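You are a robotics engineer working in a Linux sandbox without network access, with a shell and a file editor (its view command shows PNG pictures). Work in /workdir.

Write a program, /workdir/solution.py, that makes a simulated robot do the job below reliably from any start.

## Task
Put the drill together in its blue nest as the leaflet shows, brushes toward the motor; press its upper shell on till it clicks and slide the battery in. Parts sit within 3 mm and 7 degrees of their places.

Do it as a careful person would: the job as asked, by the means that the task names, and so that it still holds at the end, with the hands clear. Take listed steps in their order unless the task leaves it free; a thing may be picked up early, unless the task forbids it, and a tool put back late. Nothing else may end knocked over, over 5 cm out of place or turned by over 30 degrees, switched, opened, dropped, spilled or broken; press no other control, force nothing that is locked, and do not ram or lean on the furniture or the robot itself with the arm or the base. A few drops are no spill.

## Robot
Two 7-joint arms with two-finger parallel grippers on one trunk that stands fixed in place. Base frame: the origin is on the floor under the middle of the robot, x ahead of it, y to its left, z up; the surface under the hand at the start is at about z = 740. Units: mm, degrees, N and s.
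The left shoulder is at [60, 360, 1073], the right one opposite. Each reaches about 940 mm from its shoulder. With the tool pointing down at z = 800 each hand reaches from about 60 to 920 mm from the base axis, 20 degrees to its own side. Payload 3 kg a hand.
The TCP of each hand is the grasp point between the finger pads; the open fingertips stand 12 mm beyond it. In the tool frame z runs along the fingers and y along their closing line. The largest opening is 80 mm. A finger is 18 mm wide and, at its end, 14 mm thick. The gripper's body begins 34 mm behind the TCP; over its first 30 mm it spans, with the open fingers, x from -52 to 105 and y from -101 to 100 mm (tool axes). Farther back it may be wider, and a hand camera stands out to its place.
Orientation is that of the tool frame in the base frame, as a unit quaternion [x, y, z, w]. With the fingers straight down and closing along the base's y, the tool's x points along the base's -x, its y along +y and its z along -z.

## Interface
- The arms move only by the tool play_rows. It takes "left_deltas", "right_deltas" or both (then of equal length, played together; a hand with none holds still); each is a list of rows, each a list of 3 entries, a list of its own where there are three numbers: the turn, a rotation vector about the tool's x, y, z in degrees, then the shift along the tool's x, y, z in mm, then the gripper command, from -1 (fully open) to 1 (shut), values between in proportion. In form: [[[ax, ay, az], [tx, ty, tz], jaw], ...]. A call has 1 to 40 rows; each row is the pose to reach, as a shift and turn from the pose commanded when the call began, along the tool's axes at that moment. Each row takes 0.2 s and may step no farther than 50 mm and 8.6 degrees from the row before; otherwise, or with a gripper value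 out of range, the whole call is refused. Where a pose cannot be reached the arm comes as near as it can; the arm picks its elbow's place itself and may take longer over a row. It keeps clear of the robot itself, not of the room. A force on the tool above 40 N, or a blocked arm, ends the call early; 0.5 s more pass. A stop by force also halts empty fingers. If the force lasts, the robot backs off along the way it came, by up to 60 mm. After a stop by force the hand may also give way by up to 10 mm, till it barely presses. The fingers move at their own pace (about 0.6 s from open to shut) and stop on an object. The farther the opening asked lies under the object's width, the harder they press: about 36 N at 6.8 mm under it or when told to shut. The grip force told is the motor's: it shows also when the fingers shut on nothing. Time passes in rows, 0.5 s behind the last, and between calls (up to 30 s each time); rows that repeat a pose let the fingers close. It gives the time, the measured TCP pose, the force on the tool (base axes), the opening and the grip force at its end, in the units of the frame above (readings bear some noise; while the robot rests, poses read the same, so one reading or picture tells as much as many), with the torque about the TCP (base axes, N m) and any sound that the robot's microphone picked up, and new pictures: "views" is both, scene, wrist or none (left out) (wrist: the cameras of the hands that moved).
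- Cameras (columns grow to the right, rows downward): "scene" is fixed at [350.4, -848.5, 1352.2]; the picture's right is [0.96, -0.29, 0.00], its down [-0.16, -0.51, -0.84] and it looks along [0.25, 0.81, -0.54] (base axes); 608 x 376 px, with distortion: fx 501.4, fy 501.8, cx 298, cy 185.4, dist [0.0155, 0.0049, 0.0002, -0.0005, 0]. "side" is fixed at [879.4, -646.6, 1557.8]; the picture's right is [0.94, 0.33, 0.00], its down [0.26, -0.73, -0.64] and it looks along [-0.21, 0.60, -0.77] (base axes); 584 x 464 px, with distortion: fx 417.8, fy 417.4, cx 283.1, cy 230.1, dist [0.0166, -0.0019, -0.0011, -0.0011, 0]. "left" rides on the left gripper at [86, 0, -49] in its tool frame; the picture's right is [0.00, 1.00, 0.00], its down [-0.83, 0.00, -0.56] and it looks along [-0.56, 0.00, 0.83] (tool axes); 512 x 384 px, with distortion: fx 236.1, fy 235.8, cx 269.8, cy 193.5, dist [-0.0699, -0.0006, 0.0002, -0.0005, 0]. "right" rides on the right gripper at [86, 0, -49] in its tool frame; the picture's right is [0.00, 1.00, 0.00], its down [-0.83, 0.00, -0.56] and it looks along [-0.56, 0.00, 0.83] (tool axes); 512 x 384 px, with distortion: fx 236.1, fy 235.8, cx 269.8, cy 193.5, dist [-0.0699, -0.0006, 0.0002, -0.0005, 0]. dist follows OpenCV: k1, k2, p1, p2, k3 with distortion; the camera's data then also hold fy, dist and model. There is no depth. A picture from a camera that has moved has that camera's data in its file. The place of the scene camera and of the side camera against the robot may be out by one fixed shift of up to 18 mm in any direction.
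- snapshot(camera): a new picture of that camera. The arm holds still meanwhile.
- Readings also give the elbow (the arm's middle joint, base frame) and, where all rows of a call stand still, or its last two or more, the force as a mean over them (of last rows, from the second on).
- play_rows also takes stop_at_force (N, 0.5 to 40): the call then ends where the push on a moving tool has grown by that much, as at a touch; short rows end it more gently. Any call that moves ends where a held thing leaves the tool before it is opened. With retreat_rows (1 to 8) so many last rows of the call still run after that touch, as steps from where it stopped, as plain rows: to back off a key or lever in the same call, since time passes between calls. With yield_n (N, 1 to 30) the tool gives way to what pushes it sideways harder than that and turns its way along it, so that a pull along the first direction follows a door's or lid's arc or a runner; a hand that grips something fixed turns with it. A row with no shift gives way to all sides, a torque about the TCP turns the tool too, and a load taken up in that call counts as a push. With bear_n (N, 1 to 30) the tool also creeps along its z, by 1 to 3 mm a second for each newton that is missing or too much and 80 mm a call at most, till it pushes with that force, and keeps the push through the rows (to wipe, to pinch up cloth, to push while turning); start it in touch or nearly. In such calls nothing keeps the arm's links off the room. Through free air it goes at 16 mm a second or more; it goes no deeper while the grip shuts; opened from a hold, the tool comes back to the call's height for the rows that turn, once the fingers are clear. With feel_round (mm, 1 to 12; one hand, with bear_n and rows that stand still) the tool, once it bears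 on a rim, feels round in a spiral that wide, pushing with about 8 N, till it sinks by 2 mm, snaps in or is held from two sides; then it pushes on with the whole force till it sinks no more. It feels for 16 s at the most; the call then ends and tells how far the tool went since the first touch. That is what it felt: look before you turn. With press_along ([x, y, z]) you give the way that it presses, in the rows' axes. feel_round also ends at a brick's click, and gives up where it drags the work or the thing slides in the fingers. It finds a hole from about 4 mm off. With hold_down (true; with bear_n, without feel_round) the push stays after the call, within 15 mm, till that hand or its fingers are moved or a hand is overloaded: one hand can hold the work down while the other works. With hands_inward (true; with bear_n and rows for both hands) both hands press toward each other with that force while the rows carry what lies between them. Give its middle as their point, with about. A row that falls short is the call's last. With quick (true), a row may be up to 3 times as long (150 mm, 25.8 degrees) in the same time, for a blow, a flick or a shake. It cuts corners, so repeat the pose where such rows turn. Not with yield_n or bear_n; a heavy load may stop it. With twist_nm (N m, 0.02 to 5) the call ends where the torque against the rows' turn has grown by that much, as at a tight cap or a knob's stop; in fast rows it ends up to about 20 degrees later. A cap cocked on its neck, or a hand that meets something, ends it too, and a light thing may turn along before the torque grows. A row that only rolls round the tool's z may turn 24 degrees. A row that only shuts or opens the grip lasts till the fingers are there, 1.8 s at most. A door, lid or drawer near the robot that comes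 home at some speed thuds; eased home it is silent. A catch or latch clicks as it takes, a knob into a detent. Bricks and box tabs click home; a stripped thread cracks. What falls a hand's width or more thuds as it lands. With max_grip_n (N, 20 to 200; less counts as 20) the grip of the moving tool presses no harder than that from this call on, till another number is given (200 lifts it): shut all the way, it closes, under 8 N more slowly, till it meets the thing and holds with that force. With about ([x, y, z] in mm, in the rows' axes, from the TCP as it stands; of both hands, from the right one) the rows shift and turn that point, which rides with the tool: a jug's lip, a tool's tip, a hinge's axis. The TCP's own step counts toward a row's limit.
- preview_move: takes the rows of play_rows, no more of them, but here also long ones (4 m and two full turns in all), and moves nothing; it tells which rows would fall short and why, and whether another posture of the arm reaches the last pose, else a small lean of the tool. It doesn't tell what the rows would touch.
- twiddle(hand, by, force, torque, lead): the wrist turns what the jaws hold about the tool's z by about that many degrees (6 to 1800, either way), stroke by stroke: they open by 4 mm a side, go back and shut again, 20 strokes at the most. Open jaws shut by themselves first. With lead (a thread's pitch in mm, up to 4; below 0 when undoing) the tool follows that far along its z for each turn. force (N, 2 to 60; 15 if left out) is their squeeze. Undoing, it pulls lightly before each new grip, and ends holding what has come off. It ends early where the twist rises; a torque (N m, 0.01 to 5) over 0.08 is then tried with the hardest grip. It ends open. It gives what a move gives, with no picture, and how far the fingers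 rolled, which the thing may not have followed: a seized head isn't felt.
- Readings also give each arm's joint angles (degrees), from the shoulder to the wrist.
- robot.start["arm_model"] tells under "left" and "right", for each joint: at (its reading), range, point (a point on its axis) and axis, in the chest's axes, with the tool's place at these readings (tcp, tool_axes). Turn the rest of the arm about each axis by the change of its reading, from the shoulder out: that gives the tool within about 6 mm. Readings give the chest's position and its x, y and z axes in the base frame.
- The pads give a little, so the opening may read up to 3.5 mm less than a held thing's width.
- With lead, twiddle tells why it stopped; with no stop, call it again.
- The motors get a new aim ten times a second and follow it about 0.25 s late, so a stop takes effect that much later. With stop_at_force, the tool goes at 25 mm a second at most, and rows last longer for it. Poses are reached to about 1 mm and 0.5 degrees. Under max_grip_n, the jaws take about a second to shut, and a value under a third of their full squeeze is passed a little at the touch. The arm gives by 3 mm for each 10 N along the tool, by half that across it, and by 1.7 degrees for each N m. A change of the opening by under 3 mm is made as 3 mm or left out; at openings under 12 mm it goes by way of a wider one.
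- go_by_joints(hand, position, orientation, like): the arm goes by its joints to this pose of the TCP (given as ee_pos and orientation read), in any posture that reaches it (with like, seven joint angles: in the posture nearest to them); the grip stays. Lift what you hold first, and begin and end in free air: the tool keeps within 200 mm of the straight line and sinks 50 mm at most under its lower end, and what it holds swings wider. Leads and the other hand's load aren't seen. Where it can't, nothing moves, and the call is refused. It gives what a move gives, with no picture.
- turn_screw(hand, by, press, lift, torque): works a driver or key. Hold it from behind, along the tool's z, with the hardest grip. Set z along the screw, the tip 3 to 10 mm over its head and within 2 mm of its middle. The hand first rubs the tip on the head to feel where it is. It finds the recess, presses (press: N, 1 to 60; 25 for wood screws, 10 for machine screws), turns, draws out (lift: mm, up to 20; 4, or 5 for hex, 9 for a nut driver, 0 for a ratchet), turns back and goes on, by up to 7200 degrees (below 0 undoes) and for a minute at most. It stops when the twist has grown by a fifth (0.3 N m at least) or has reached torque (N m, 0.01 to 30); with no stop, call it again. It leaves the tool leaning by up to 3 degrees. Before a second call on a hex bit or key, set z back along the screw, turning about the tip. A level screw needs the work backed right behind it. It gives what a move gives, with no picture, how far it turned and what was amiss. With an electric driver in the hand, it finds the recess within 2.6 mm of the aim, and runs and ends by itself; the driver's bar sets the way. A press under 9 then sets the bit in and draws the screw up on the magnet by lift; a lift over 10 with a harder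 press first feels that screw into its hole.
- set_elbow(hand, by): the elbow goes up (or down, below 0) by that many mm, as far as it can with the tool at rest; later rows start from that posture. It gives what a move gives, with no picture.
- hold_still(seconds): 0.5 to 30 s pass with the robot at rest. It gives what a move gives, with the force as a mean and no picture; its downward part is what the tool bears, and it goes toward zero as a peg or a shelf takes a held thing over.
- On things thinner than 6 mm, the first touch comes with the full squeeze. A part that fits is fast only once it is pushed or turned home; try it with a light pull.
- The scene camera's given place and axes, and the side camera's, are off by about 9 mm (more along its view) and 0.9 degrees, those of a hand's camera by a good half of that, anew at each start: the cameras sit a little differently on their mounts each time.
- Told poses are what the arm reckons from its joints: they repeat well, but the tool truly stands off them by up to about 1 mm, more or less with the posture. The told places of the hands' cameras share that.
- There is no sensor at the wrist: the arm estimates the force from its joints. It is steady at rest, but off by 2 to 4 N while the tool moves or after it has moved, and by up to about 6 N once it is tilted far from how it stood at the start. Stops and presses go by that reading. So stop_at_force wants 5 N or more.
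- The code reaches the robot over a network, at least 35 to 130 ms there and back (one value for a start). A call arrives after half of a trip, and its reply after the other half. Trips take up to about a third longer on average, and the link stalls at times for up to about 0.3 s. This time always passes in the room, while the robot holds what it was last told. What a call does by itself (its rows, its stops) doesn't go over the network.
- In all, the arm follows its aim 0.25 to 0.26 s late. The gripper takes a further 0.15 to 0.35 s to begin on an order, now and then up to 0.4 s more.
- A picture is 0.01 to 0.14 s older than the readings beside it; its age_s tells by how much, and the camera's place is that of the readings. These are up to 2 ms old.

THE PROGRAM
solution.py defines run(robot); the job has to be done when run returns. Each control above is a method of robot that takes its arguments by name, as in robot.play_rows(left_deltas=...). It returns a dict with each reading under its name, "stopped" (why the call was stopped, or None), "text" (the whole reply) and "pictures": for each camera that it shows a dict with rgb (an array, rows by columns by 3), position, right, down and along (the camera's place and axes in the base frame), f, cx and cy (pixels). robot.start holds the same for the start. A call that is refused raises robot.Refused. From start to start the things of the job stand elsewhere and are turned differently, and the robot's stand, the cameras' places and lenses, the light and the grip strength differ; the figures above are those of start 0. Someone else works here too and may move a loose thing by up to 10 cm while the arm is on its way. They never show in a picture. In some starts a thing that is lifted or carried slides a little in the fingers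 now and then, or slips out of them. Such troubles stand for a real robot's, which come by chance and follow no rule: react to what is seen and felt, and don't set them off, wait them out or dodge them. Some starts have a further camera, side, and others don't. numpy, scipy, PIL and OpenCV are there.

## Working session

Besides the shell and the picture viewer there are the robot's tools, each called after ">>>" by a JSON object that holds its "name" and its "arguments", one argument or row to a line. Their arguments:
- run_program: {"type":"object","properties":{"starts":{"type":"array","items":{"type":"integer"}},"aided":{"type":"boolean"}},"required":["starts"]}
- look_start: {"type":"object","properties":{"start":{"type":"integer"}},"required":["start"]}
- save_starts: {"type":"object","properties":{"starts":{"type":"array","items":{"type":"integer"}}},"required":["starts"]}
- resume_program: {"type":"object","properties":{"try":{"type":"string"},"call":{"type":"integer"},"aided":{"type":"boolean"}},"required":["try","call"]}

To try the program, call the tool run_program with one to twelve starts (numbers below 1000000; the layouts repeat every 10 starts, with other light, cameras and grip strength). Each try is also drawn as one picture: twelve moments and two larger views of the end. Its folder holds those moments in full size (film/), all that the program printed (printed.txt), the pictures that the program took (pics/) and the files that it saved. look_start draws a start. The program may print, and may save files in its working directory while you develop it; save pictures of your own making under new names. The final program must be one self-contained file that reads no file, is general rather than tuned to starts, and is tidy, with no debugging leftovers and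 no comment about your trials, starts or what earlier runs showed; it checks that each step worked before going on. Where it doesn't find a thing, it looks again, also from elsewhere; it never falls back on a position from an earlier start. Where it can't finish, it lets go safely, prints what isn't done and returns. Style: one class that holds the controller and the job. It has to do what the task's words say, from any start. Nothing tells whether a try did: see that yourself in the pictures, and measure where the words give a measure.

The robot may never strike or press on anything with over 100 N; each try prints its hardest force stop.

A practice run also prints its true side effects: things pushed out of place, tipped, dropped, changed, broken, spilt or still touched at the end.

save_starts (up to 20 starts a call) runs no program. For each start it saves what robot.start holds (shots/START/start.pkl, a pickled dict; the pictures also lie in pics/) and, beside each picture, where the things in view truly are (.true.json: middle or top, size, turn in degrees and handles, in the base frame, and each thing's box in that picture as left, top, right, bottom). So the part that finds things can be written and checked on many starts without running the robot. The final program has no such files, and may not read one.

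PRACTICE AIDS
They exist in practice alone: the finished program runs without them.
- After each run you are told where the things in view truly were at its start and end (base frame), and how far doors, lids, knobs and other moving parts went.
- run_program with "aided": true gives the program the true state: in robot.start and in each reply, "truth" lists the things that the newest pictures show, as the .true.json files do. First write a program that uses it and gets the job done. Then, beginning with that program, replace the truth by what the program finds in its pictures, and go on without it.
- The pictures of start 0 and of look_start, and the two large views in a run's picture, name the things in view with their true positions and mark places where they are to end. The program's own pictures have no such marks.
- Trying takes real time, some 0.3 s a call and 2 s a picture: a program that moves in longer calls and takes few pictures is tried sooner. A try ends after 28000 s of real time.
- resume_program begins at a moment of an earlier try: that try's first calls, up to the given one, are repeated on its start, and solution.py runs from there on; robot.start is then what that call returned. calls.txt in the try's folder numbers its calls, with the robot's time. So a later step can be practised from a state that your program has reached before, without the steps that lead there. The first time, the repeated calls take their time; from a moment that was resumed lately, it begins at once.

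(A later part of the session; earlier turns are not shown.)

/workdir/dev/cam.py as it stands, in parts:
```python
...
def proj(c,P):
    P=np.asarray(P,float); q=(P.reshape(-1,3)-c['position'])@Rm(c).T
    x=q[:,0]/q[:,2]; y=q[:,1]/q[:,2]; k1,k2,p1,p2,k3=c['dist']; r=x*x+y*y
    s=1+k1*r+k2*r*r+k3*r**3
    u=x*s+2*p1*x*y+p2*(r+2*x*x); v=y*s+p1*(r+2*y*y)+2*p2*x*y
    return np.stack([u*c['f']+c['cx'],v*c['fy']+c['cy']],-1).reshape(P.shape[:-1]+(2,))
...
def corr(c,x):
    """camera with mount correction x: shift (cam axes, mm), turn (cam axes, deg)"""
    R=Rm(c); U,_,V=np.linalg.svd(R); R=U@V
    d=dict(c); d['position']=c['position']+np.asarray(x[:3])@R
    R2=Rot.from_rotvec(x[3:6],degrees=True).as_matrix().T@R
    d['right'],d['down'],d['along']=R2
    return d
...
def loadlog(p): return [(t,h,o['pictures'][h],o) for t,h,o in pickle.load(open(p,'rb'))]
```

View /workdir/pics/m.png

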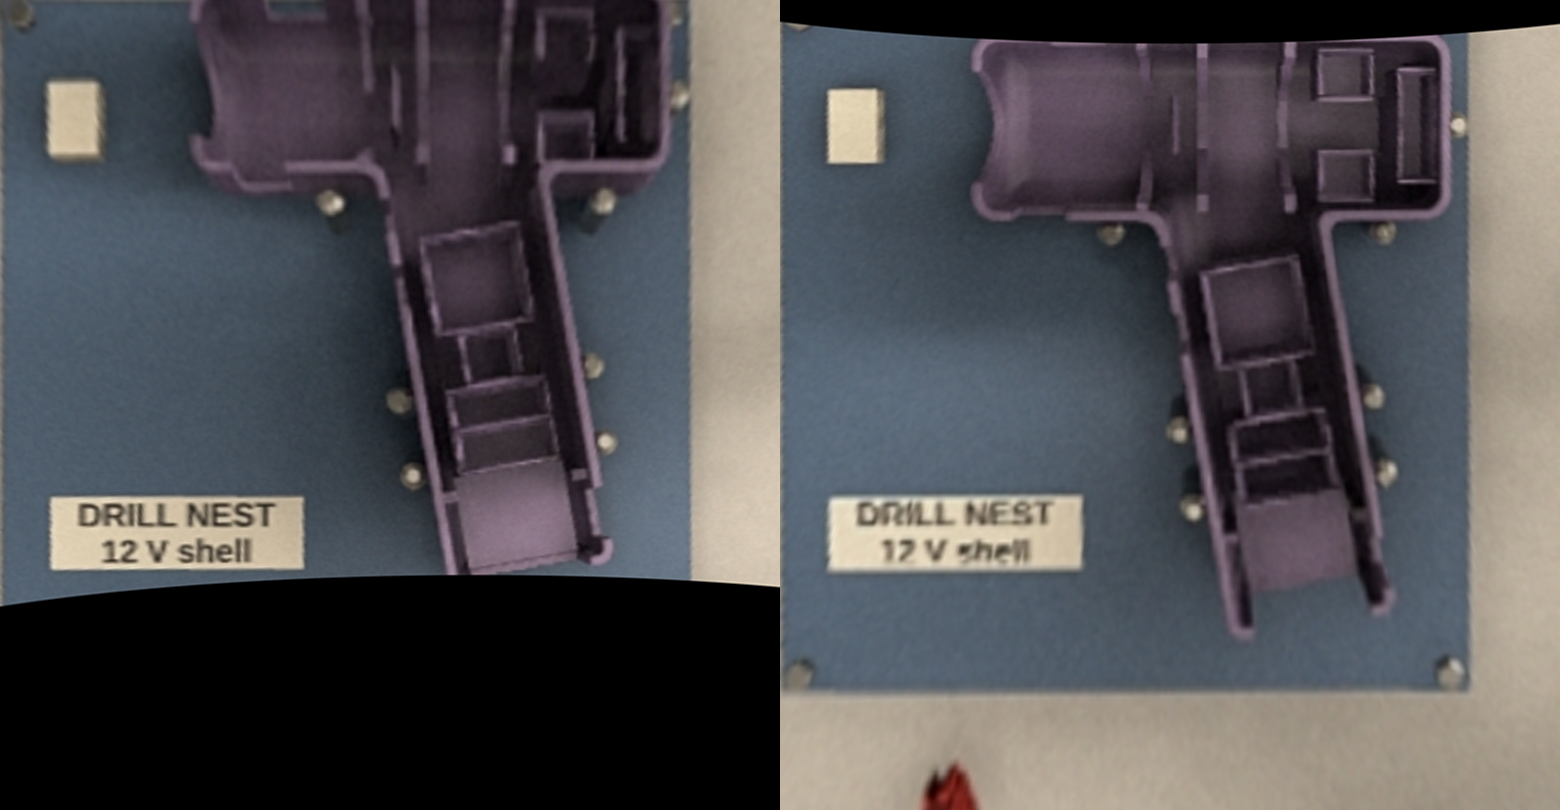

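```bash
cd /workdir; cat > dev/edge.py <<'E'
import sys; sys.path.insert(0,'dev')
from cam import *
from scipy.optimize import least_squares
np.set_printoptions(suppress=True,linewidth=160,precision=2)
def samp(im,uv):
    uv=uv.astype(np.float32)
    from scipy.ndimage import map_coordinates
    return np.stack([map_coordinates(im[...,k],[uv[...,1],uv[...,0]],order=1,mode='nearest') for k in range(3)],-1)
def fmask(uv):
    u,v=uv[...,0],uv[...,1]
    return (u>4)&(u<507)&(v>4)&(v<350)&~((v>258)&(u<195))&~((v>258)&(u>355))
def segs(S,step=2.,trim=1.):
    """S: (n,2,3) -> index, fraction"""
    I=[];T=[]
    for i,(a,b) in enumerate(S):
        l=np.linalg.norm(b-a); n=max(1,int((l-2*trim)/step))
        t=(trim+(np.arange(n)+.5)/n*(l-2*trim))/l
        I+=[i]*n;T+=list(t)
    return np.array(I),np.array(T)
def search(c,P,Tn,R,colour=None):
    """P points, Tn tangents; returns found uv, normal, strength"""
    if 'fl' not in c: c['fl']=c['rgb'].astype(np.float32)
    uv=proj(c,P); t=proj(c,P+Tn*.5)-uv; t/=np.linalg.norm(t,axis=1)[:,None]+1e-9
    n=np.c_[t[:,1],-t[:,0]]
    s=np.arange(-R-2,R+2.01,.5)
    g=sum(samp(c['fl'],(uv+k*t)[:,None]+n[:,None]*s[None,:,None]) for k in(-1,0,1))/3
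    d=g[:,2:]-g[:,:-2]; s=s[1:-1]
    m=np.linalg.norm(d,axis=2) if colour is None else np.maximum((d*colour[:,None]).sum(2),0)
    w=m*np.exp(-.5*(s/(R*1.2))**2); w[:,:3]=0;w[:,-3:]=0
    k=w.argmax(1); idx=np.clip(k[:,None]+np.arange(-3,4),0,len(s)-1)
    mm=np.take_along_axis(m,idx,1); pk=mm.max(1); mm=np.maximum(mm-.4*pk[:,None],0)
    off=(mm*s[idx]).sum(1)/(mm.sum(1)+1e-9)
    front=((P-c['position'])@c['along'])>.45*np.linalg.norm(P-c['position'],axis=1)
    return uv+n*off[:,None],n,pk*fmask(uv)*front
def rect(x0,x1,y0,y1,z):
    p=np.array([[x0,y0,z],[x1,y0,z],[x1,y1,z],[x0,y1,z]],float)
    return np.stack([p,np.roll(p,-1,0)],1)
E
cat > dev/t2.py <<'E'
from edge import *
L=loadlog('runs/005_start0/log.pkl')
def model(g):
    return np.concatenate([rect(*g[:4],746),rect(*g[4:8],g[8]),rect(*g[9:13],g[13])])
g0=np.array([510,740,-170,60, 550,574.5,-41,43,746.2, 686,710,28,44,751])
X0={'right':[-2.39,1.02,.54,-.1,.47,-.28],'left':[-2.93,2.5,-2.26,-.5,-.15,-.3]}
for h in X0:
    ids=[i for i,(t,hh,c,o) in enumerate(L) if hh==h and t in('calib','x','shell') and c['position'][2]>870 and np.hypot(*(c['position'][:2]+c['along'][:2]*150-[620,-50]))<170]
    cs=[L[i][2] for i in ids]; print(h,ids)
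    I,T=segs(model(g0),4,3)
    pts=lambda S:S[I,0]+(S[I,1]-S[I,0])*T[:,None]
    for free in (0,1):
        x=np.r_[X0[h],g0,np.zeros(6*len(cs)*free)]
        cams=lambda x:[corr(corr(c,x),x[20+6*i:26+6*i]) if free else corr(c,x) for i,c in enumerate(cs)]
        for R in (5,3,2):
            S=model(x[6:20]); Tn=(S[I,1]-S[I,0]); Tn/=np.linalg.norm(Tn,axis=1)[:,None]
            A=[]
            for c in cams(x):
                q,n,k=search(c,pts(S),Tn,R); ok=k>25
                P=pts(S); out=np.c_[Tn[:,1],-Tn[:,0],0*Tn[:,0]]
                ok&=~((I<4)&(((c['position']-P)*out).sum(1)>0))&~((I>=8)&(((c['position']-P)*out).sum(1)>0))
                A.append((q[ok],n[ok],ok))
            def res(x):
                P=pts(model(x[6:20]))
                return np.concatenate([((proj(c,P[ok])-q)*n).sum(1) for c,(q,n,ok) in zip(cams(x),A)]+[(x[20:].reshape(-1,6)*[1,1,1,3,3,3]).ravel()*.3,(x[6:20]-g0)*.02])
            x=least_squares(res,x,loss='soft_l1',f_scale=.3,max_nfev=10).x
        print(x[:6],x[6:20],np.median(abs(res(x))))
        if free: print(x[20:].reshape(-1,6))
E
cd /workdir; PYTHONPATH=dev python3 dev/t2.py
```

```text
Traceback (most recent call last):
  File "/workdir/dev/t2.py", line 1, in <module>
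    from edge import *
  File "/workdir/dev/edge.py", line 2, in <module>
    from cam import *
  File "/workdir/dev/cam.py", line 1, in <module>
    import numpy as np, cv2, json
ModuleNotFoundError: No module named 'cv2'
```

```bash
cd /workdir; echo $PYTHONPATH; python3 dev/t2.py
```

```text
right [0, 1, 2, 3, 4, 5, 6, 31, 40, 63]
[-1.94  2.17 -0.12  0.02  0.36 -0.22] [ 508.65  742.23 -170.21   60.27  550.53  574.75  -40.68   43.54  746.94  686.2   710.31   28.14   41.19  751.31] 0.1647134651774094
[-3.13  1.95  0.82 -0.06  0.54 -0.13] [ 510.37  743.16 -169.42   60.25  551.74  575.9   -40.66   43.56  746.61  687.21  711.27   27.35   41.12  751.49] 0.10131227701776736
[[-1.03 -0.53  0.7  -0.11  0.31  0.27]
 [ 0.34 -0.77 -0.69 -0.07  0.21  0.17]
 [-2.07 -0.11  0.91 -0.02  0.46  0.37]
 [ 1.15  0.51 -0.13  0.09 -0.41 -0.25]
 [ 0.09 -0.58 -0.9   0.19 -0.01 -0.02]
 [ 1.03  0.69 -0.1   0.13 -0.36 -0.22]
 [-0.8  -0.16  0.53 -0.11  0.29  0.24]
 [ 0.28  0.2   0.04 -0.02 -0.25 -0.15]
 [-0.32  0.28 -0.16  0.07 -0.14 -0.17]
 [ 0.42  0.38 -0.13 -0.12 -0.05 -0.13]]
left [64, 65, 66, 67, 68, 69, 70, 98, 106, 107, 116]
[-2.73  3.29 -2.82 -0.45 -0.2  -0.29] [ 509.31  743.19 -169.79   60.69  551.    575.74  -40.23   44.16  747.07  687.23  711.63   25.49   42.12  750.95] 0.17688480916560229
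[-4.06  2.33 -3.75 -0.14 -0.07 -0.24] [ 507.4   741.02 -165.15   63.29  549.2   574.01  -37.68   47.    746.97  684.98  710.37   28.48   44.81  750.28] 0.17792816891833607
[[-0.58 -0.58  0.5  -0.21  0.82  0.65]
 [ 1.12 -0.14  1.79 -0.96  0.52  0.36]
 [-1.39  0.47  0.44  0.05  0.93  0.8 ]
 [ 0.59  0.33 -0.27  0.22 -0.33 -0.19]
 [ 1.14 -0.8   2.54 -1.09 -0.88  0.05]
 [ 0.42  0.09 -0.53  0.13 -0.37 -0.22]
 [-1.69  0.36  0.41  0.    1.01  0.81]
 [ 0.4  -0.43 -1.45  0.08 -0.31 -0.26]
 [ 4.6  -0.09  0.09 -0.09 -0.18 -0.22]
 [-1.14  1.23 -1.97  0.59 -0.04 -0.41]
 [-1.4  -0.19 -0.93  0.21 -0.01 -0.29]]
```

```bash
cd /workdir; cat >> dev/t2.py <<'E'
        if not free:
            ims=[]
            P=pts(model(x[6:20]))
            for c,(q,n,ok) in list(zip(cams(x),A))[:6]:
                im=cv2.resize(c['rgb'][:300,:,::-1],None,fx=1.3,fy=1.3)
                r=((proj(c,P[ok])-q)*n).sum(1)
                for a,b,e in zip(q,n,r):
                    cv2.line(im,tuple(np.int32((a+.5)*1.3)),tuple(np.int32((a+.5)*1.3-b*e*25)),(0,0,255),1)
                ims.append(im)
            cv2.imwrite(f'pics/m_{h}.png',np.vstack([np.hstack(ims[:3]),np.hstack(ims[3:])]))
E
python3 dev/t2.py >/dev/null
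```

```text
(no output)
```

View /workdir/pics/m_left.png

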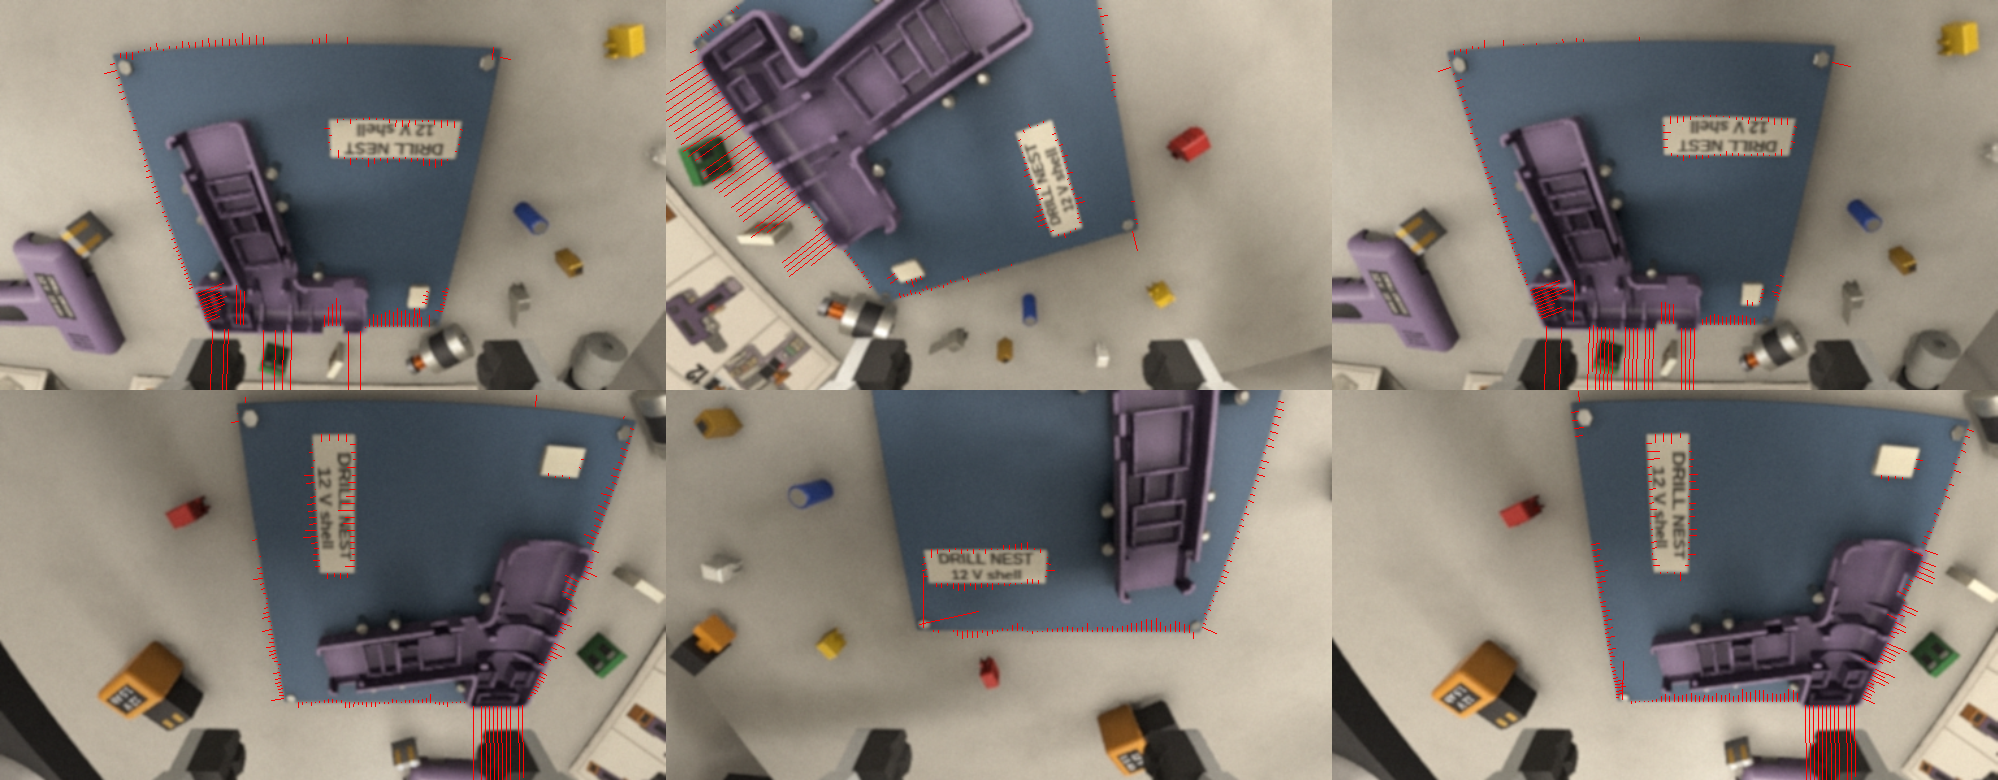

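```bash
cd /workdir; python3 - <<'E'
s=open('dev/t2.py').read()
s=s.replace("                A.append(","                ok&=~((I<4)&(((P[:,0]>630)&(P[:,1]<5))|((abs(P[:,0]-625)>105)&(abs(P[:,1]+55)>105))))\n                A.append(")
s=s.replace("loss='soft_l1'","loss='cauchy'")
open('dev/t2.py','w').write(s)
E
python3 dev/t2.py
```

```text
right [0, 1, 2, 3, 4, 5, 6, 31, 40, 63]
[-2.04  2.36 -0.17  0.04  0.41 -0.27] [ 508.53  742.07 -170.32   60.39  550.48  574.7   -40.73   43.44  747.14  686.    710.15   27.88   41.27  751.42] 0.15371804113664478
[-2.1   1.66  0.47 -0.09  0.38 -0.23] [ 509.22  742.18 -169.86   60.02  550.9   575.03  -40.66   43.23  746.86  686.31  710.77   28.     41.97  750.54] 0.08161678944279216
[[-0.06 -0.9  -0.36 -0.2   0.02  0.09]
 [-0.27 -0.03  0.43  0.11  0.06 -0.06]
 [-0.21 -0.22 -0.21 -0.1   0.05  0.02]
 [ 0.36  0.47  0.06  0.1  -0.09 -0.1 ]
 [-0.32  0.84 -0.23  0.27  0.08  0.14]
 [ 0.37  0.35  0.03  0.07 -0.06 -0.05]
 [ 0.02 -0.44 -0.38 -0.18  0.05  0.06]
 [ 0.27 -0.28  0.09 -0.1  -0.07 -0.01]
 [ 0.04  0.41  0.35  0.08 -0.01  0.03]
 [ 0.04  0.3   0.23 -0.03 -0.05 -0.16]]
left [64, 65, 66, 67, 68, 69, 70, 98, 106, 107, 116]
[-2.97  3.26 -3.14 -0.49 -0.15 -0.29] [ 509.2   743.25 -170.     60.84  550.96  575.7   -40.27   44.15  747.3   686.29  711.43   25.68   42.35  751.52] 0.1313876302541083
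[-3.04  2.34 -1.99 -0.47 -0.24 -0.52] [ 509.21  740.3  -169.9    59.92  550.34  575.07  -40.92   43.31  746.19  686.01  709.96   27.9    43.93  751.  ] 0.15014762786930558
[[-0.02 -0.07  0.    0.04  0.   -0.1 ]
 [ 0.05 -0.04  0.03  0.09  0.29 -0.03]
 [-0.02 -0.02 -0.03  0.05 -0.05 -0.13]
 [ 0.02  0.01  0.06 -0.2   0.07 -0.02]
 [ 0.06  0.06  0.05 -0.21  0.17  0.33]
 [-0.01  0.01  0.05 -0.23  0.   -0.05]
 [-0.02 -0.02 -0.03  0.03 -0.04 -0.12]
 [-0.01 -0.02  0.06 -0.   -0.11 -0.11]
 [-0.03 -0.05  0.02  0.25 -0.04  0.02]
 [-0.05 -0.01  0.03  0.07 -0.21 -0.02]
 [-0.06 -0.02  0.02  0.15 -0.15  0.02]]
```

```bash
cd /workdir; cat >> dev/edge.py <<'E'
def gn(res,x,prior=None,c=.4,it=6,eps=1e-3,ret=False):
    x=np.array(x,float)
    for _ in range(it):
        r=res(x); J=np.stack([(res(x+eps*e)-r)/eps for e in np.eye(len(x))],1)
        for k in range(4):
            rr=r if k==0 else r+J@d
            w=1/(1+(rr/c)**2); H=(J.T*w)@J; g=(J.T*w)@r
            if prior is not None: H=H+np.diag(prior[1]**2); g=g+prior[1]**2*(x-prior[0])
            d=-np.linalg.solve(H+1e-9*np.eye(len(x)),g)
        x=x+d
        if abs(d).max()<.005: break
    return (x,np.sqrt(np.diag(np.linalg.inv(H)))) if ret else x
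E
cat > dev/t2.py <<'E'
from edge import *
L=loadlog('runs/005_start0/log.pkl')
def model(g):
    return np.concatenate([rect(*g[:4],746),rect(*g[4:8],g[8]),rect(*g[9:13],g[13])])
g0=np.array([510,740,-170,60, 550,574.5,-41,43,746.2, 686,710,28,44,751])
X0={'right':[-2.39,1.02,.54,-.1,.47,-.28],'left':[-2.93,2.5,-2.26,-.5,-.15,-.3]}
for h in X0:
    ids=[i for i,(t,hh,c,o) in enumerate(L) if hh==h and t in('calib','x','shell') and c['position'][2]>840 and np.hypot(*(c['position'][:2]+c['along'][:2]*150-[620,-50]))<170]
    cs=[L[i][2] for i in ids]; print(h,ids)
    I,T=segs(model(g0),4,3)
    pts=lambda S:S[I,0]+(S[I,1]-S[I,0])*T[:,None]
    for free,intr in ((0,0),(0,1),(1,1)):
        x=np.r_[X0[h],g0,np.zeros(5),np.zeros(3*len(cs)*free)]
        def cams(x):
            out=[]
            for i,c in enumerate(cs):
                c=corr(c,x); c['cx']+=x[20];c['cy']+=x[21];c['f']+=x[22];c['fy']+=x[22];c['dist']=c['dist']+[x[23]*.01,0,0,0,0]
                if free: c['position']=c['position']+x[25+3*i:28+3*i]
                out.append(c)
            return out
        pw=np.r_[np.full(6,.05),np.full(14,.05),np.full(5,.05 if intr else 100),np.full(len(x)-25,.5)]; x00=x.copy()
        for R in (5,3,2):
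            S=model(x[6:20]); Tn=(S[I,1]-S[I,0]); Tn/=np.linalg.norm(Tn,axis=1)[:,None]
            A=[]
            for c in cams(x):
                P=pts(S); out=np.c_[Tn[:,1],-Tn[:,0],0*Tn[:,0]]
                col=np.where((I<4)[:,None],-1,1)*np.array([.7,.57,.43])
                q,n,k=search(c,P,Tn,R); ok=k>20
                ok&=~((I<4)&(((c['position']-P)*out).sum(1)>0))&~((I>=8)&(((c['position']-P)*out).sum(1)>0))
                ok&=~((I<4)&(((P[:,0]>630)&(P[:,1]<5))|((abs(P[:,0]-625)>105)&(abs(P[:,1]+55)>105))))
                A.append((q[ok],n[ok],ok))
            def res(x):
                P=pts(model(x[6:20]))
                return np.concatenate([((proj(c,P[ok])-q)*n).sum(1)+x[24] for c,(q,n,ok) in zip(cams(x),A)])
            x,sd=gn(res,x,(x00,pw),c=.25,it=3,ret=True)
        print(x[:6],x[6:20],x[20:25],np.median(abs(res(x)))); print('  sd',sd[:25]*.2)
        if free: print(x[25:].reshape(-1,3).T)
E
python3 dev/t2.py
```

```text
right [0, 1, 2, 3, 4, 5, 6, 8, 9, 10, 11, 12, 13, 14, 15, 16, 17, 18, 19, 20, 21, 22, 23, 24, 25, 26, 27, 28, 29, 30, 31, 40, 63]
[-2.58  1.54  0.16 -0.07  0.48 -0.2 ] [ 508.86  742.13 -170.2    59.93  550.46  574.66  -40.86   43.18  746.78  686.38  710.38   27.9    41.19  750.93] [-0. -0.  0. -0. -0.] 0.18271662976964168
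  sd [0.02 0.02 0.02 0.   0.   0.   0.02 0.02 0.02 0.02 0.02 0.01 0.02 0.04 0.02 0.04 0.05 4.   0.07 0.07 0.   0.   0.   0.   0.  ]
[-2.79  1.3  -0.45  0.18  0.3  -0.19] [ 508.74  742.12 -170.3    60.12  550.51  574.62  -40.72   43.35  746.87  686.53  710.48   28.02   41.4   750.89] [-1.19 -1.54  0.63  0.03 -0.06] 0.15395639484003257
  sd [0.02 0.02 0.04 0.01 0.01 0.   0.03 0.03 0.02 0.03 0.02 0.02 0.03 0.05 0.02 0.04 0.04 4.   0.07 0.07 0.05 0.07 0.06 0.01 0.02]
[-2.58  1.36 -0.87 -0.2   0.38 -0.21] [ 509.27  741.56 -170.     59.41  550.91  574.75  -40.81   42.72  746.87  686.53  709.99   28.02   40.61  751.12] [-0.57  0.28  1.66 -0.03 -0.21] 0.09118610782175761
  sd [0.1  0.1  0.23 0.06 0.02 0.01 0.16 0.15 0.13 0.18 0.12 0.11 0.1  0.17 0.04 0.11 0.13 4.   0.17 0.07 0.15 0.29 0.31 0.02 0.03]
[[-0.17 -0.06  0.02 -0.04  0.45 -0.18  0.04 -0.    0.   -0.   -0.05  0.13  0.   -0.23 -0.46  0.12  0.01  0.24 -0.4  -0.26 -0.25  0.02  0.32  0.29 -0.05  0.16
  -0.2  -0.24  0.11  0.32  0.04  0.06  0.24]
 [-0.09  0.14 -0.3  -0.18 -0.4  -0.15  0.02 -0.04 -0.05  0.09 -0.04  0.11  0.    0.   -0.17 -0.    0.13 -0.04  0.35  0.24  0.29  0.25  0.05  0.2   0.19 -0.13
  -0.28  0.04  0.03  0.13  0.07 -0.07 -0.36]
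 [ 0.11  0.24  0.31  0.08  0.33  0.21  0.4   0.04  0.07 -0.07  0.07 -0.16  0.   -0.14 -0.28  0.03  0.13 -0.02 -0.33 -0.31 -0.38 -0.18 -0.06 -0.24 -0.03 -0.14
  -0.33 -0.12 -0.26  0.09  0.27  0.1   0.62]]
left [64, 65, 66, 67, 68, 69, 70, 98, 106, 107, 116]
[-2.95  3.29 -3.28 -0.5  -0.14 -0.32] [ 509.19  743.38 -170.1    61.12  550.95  575.71  -40.27   44.16  747.4   687.27  711.53   25.69   42.11  751.54] [-0. -0. -0.  0.  0.] 0.1326876268273392
  sd [0.05 0.06 0.04 0.01 0.01 0.01 0.02 0.04 0.04 0.03 0.02 0.02 0.04 0.03 0.05 0.12 0.07 0.06 0.05 0.09 0.   0.   0.   0.   0.  ]
[-3.05  3.21 -2.84 -0.37 -0.17 -0.31] [ 509.15  743.41 -170.2    61.15  550.93  575.7   -40.28   44.17  747.4   687.28  711.51   25.7    42.11  751.58] [-0.24 -0.68 -0.54  0.05 -0.01] 0.12553468295186582
  sd [0.09 0.08 0.18 0.04 0.02 0.01 0.05 0.07 0.07 0.06 0.06 0.05 0.07 0.06 0.06 0.13 0.09 0.07 0.07 0.1  0.13 0.18 0.19 0.02 0.06]
[-3.36  3.41 -3.74 -0.66 -0.11 -0.26] [ 509.32  743.42 -170.03   61.14  551.09  575.63  -40.11   44.13  747.49  687.35  711.36   25.86   42.04  751.85] [-0.29  0.69  0.16  0.07 -0.13] 0.08903992605925833
  sd [0.18 0.17 0.68 0.12 0.03 0.01 0.22 0.27 0.33 0.18 0.19 0.17 0.18 0.17 0.07 0.24 0.23 0.16 0.17 0.11 0.16 0.56 0.63 0.03 0.09]
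[[-0.07  0.03 -0.08  0.16 -0.08 -0.16 -0.02  0.22 -0.05 -0.09  0.06]
 [ 0.    0.07 -0.13  0.23  0.1   0.17 -0.06  0.01  0.1  -0.17 -0.31]
 [ 0.17  0.01  0.26 -0.02 -0.28  0.14  0.25 -0.17 -0.04 -0.13 -0.18]]
```

```bash
cd /workdir; cat >> dev/edge.py <<'E'
X0={'right':[-2.6,1.5,0.1,-0.07,0.46,-0.2],'left':[-2.95,3.0,-3.0,-0.5,-0.14,-0.32]}
def top(c,org,yaw,u0,u1,v0,v1,z,s,grid=10,gain=1.,gam=1.):
    U,V=np.meshgrid(np.arange(u0,u1,1/s),np.arange(v1,v0,-1/s))
    a=np.radians(yaw)
    P=np.stack([org[0]+U*np.cos(a)-V*np.sin(a),org[1]+U*np.sin(a)+V*np.cos(a),np.full_like(U,z)],-1)
    uv=proj(c,P).astype(np.float32)
    im=cv2.remap(c['rgb'],uv[...,0],uv[...,1],cv2.INTER_CUBIC)[:,:,::-1]
    im=np.clip(255*(im*gain/255.)**gam,0,255).astype(np.uint8).copy()
    if grid:
        for u in range(int(np.ceil(u0/grid))*grid,int(u1)+1,grid):
            cv2.putText(im,str(u),(int((u-u0)*s)-8,12),0,.4,(0,255,255),1)
            for v in range(int(np.ceil(v0/grid))*grid,int(v1)+1,grid):
                cv2.drawMarker(im,(int(round((u-u0)*s)),int(round((v1-v)*s))),(0,255,0),cv2.MARKER_CROSS,7,1)
                cv2.putText(im,str(v),(0,int((v1-v)*s)+4),0,.4,(0,255,255),1)
    return im
E
cat > dev/t3.py <<'E'
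from edge import *
L=loadlog('runs/005_start0/log.pkl')
C=[corr(l[2],X0[l[1]]) for l in L]
for i in range(7,31): print(i,C[i]['position'])
ims=[top(C[i],(698,-84),-90,-80,80,-40,35,770,12,gain=1.6,gam=.8) for i in (14,26)]
cv2.imwrite('pics/m.png',np.vstack(ims))
E
python3 dev/t3.py
```

```text
7 [ 687.57 -119.63  849.87]
8 [686.86 -70.02 848.07]
9 [686.86 -20.33 849.55]
10 [642.07 -84.93 849.67]
11 [601.67 -85.13 849.87]
12 [563.25 -84.71 848.75]
13 [ 676.69 -136.91  849.46]
14 [677.6  -86.5  848.86]
15 [677.51 -36.9  850.26]
16 [ 632.59 -101.51  848.95]
17 [ 592.39 -101.61  849.75]
18 [ 552.59 -101.    849.87]
19 [ 695.2  -148.9   849.35]
20 [694.7  -99.61 849.36]
21 [695.4  -48.8  850.06]
22 [ 649.   -114.21  849.07]
23 [ 610.4  -113.6   849.55]
24 [ 569.01 -113.42  850.15]
25 [ 707.49 -131.11  849.18]
26 [707.32 -81.49 849.76]
27 [706.71 -31.8  850.67]
28 [662.72 -96.59 849.66]
29 [622.1  -96.9  849.36]
30 [581.5  -95.6  850.06]
```

View /workdir/pics/m.png

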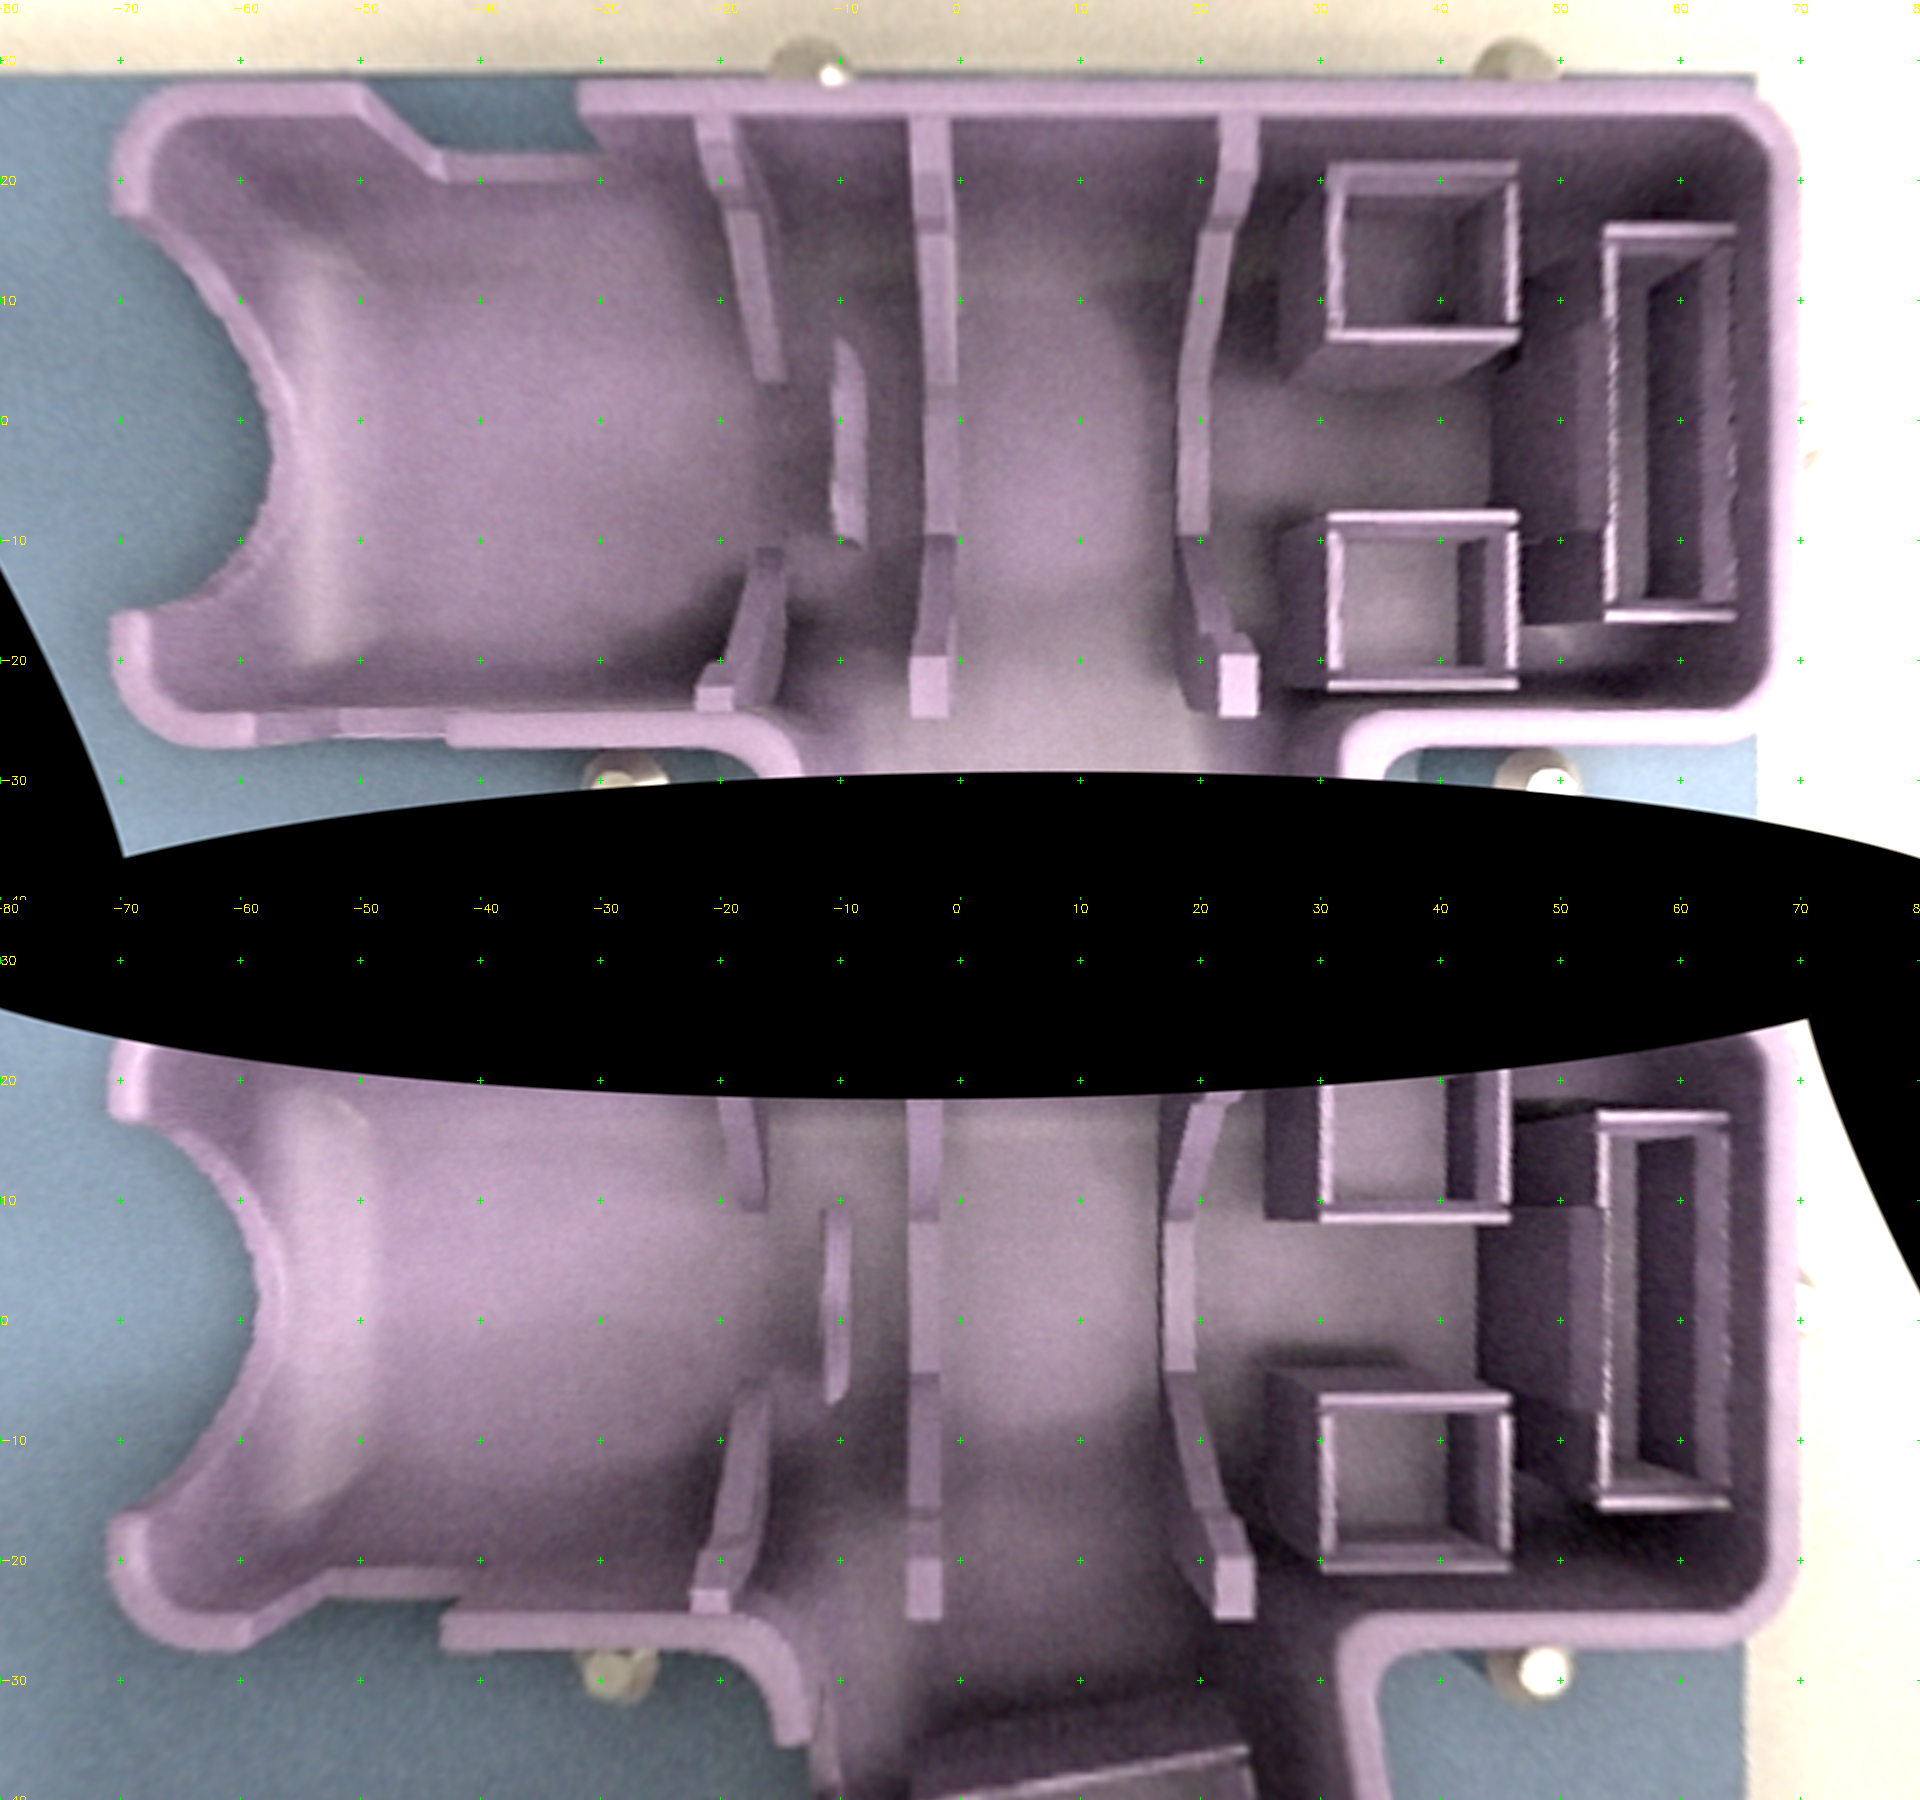

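```bash
cd /workdir; cat > dev/t3.py <<'E'
from edge import *
L=loadlog('runs/005_start0/log.pkl')
C=[corr(l[2],X0[l[1]]) for l in L]
ims=[top(C[i],(698.4,-83.7),-80,-28,36,-160,-20,770,10,gain=1.6,gam=.8) for i in (28,23,18)]
cv2.imwrite('pics/m.png',np.hstack(ims))
E
python3 dev/t3.py
```

```text
(no output)
```

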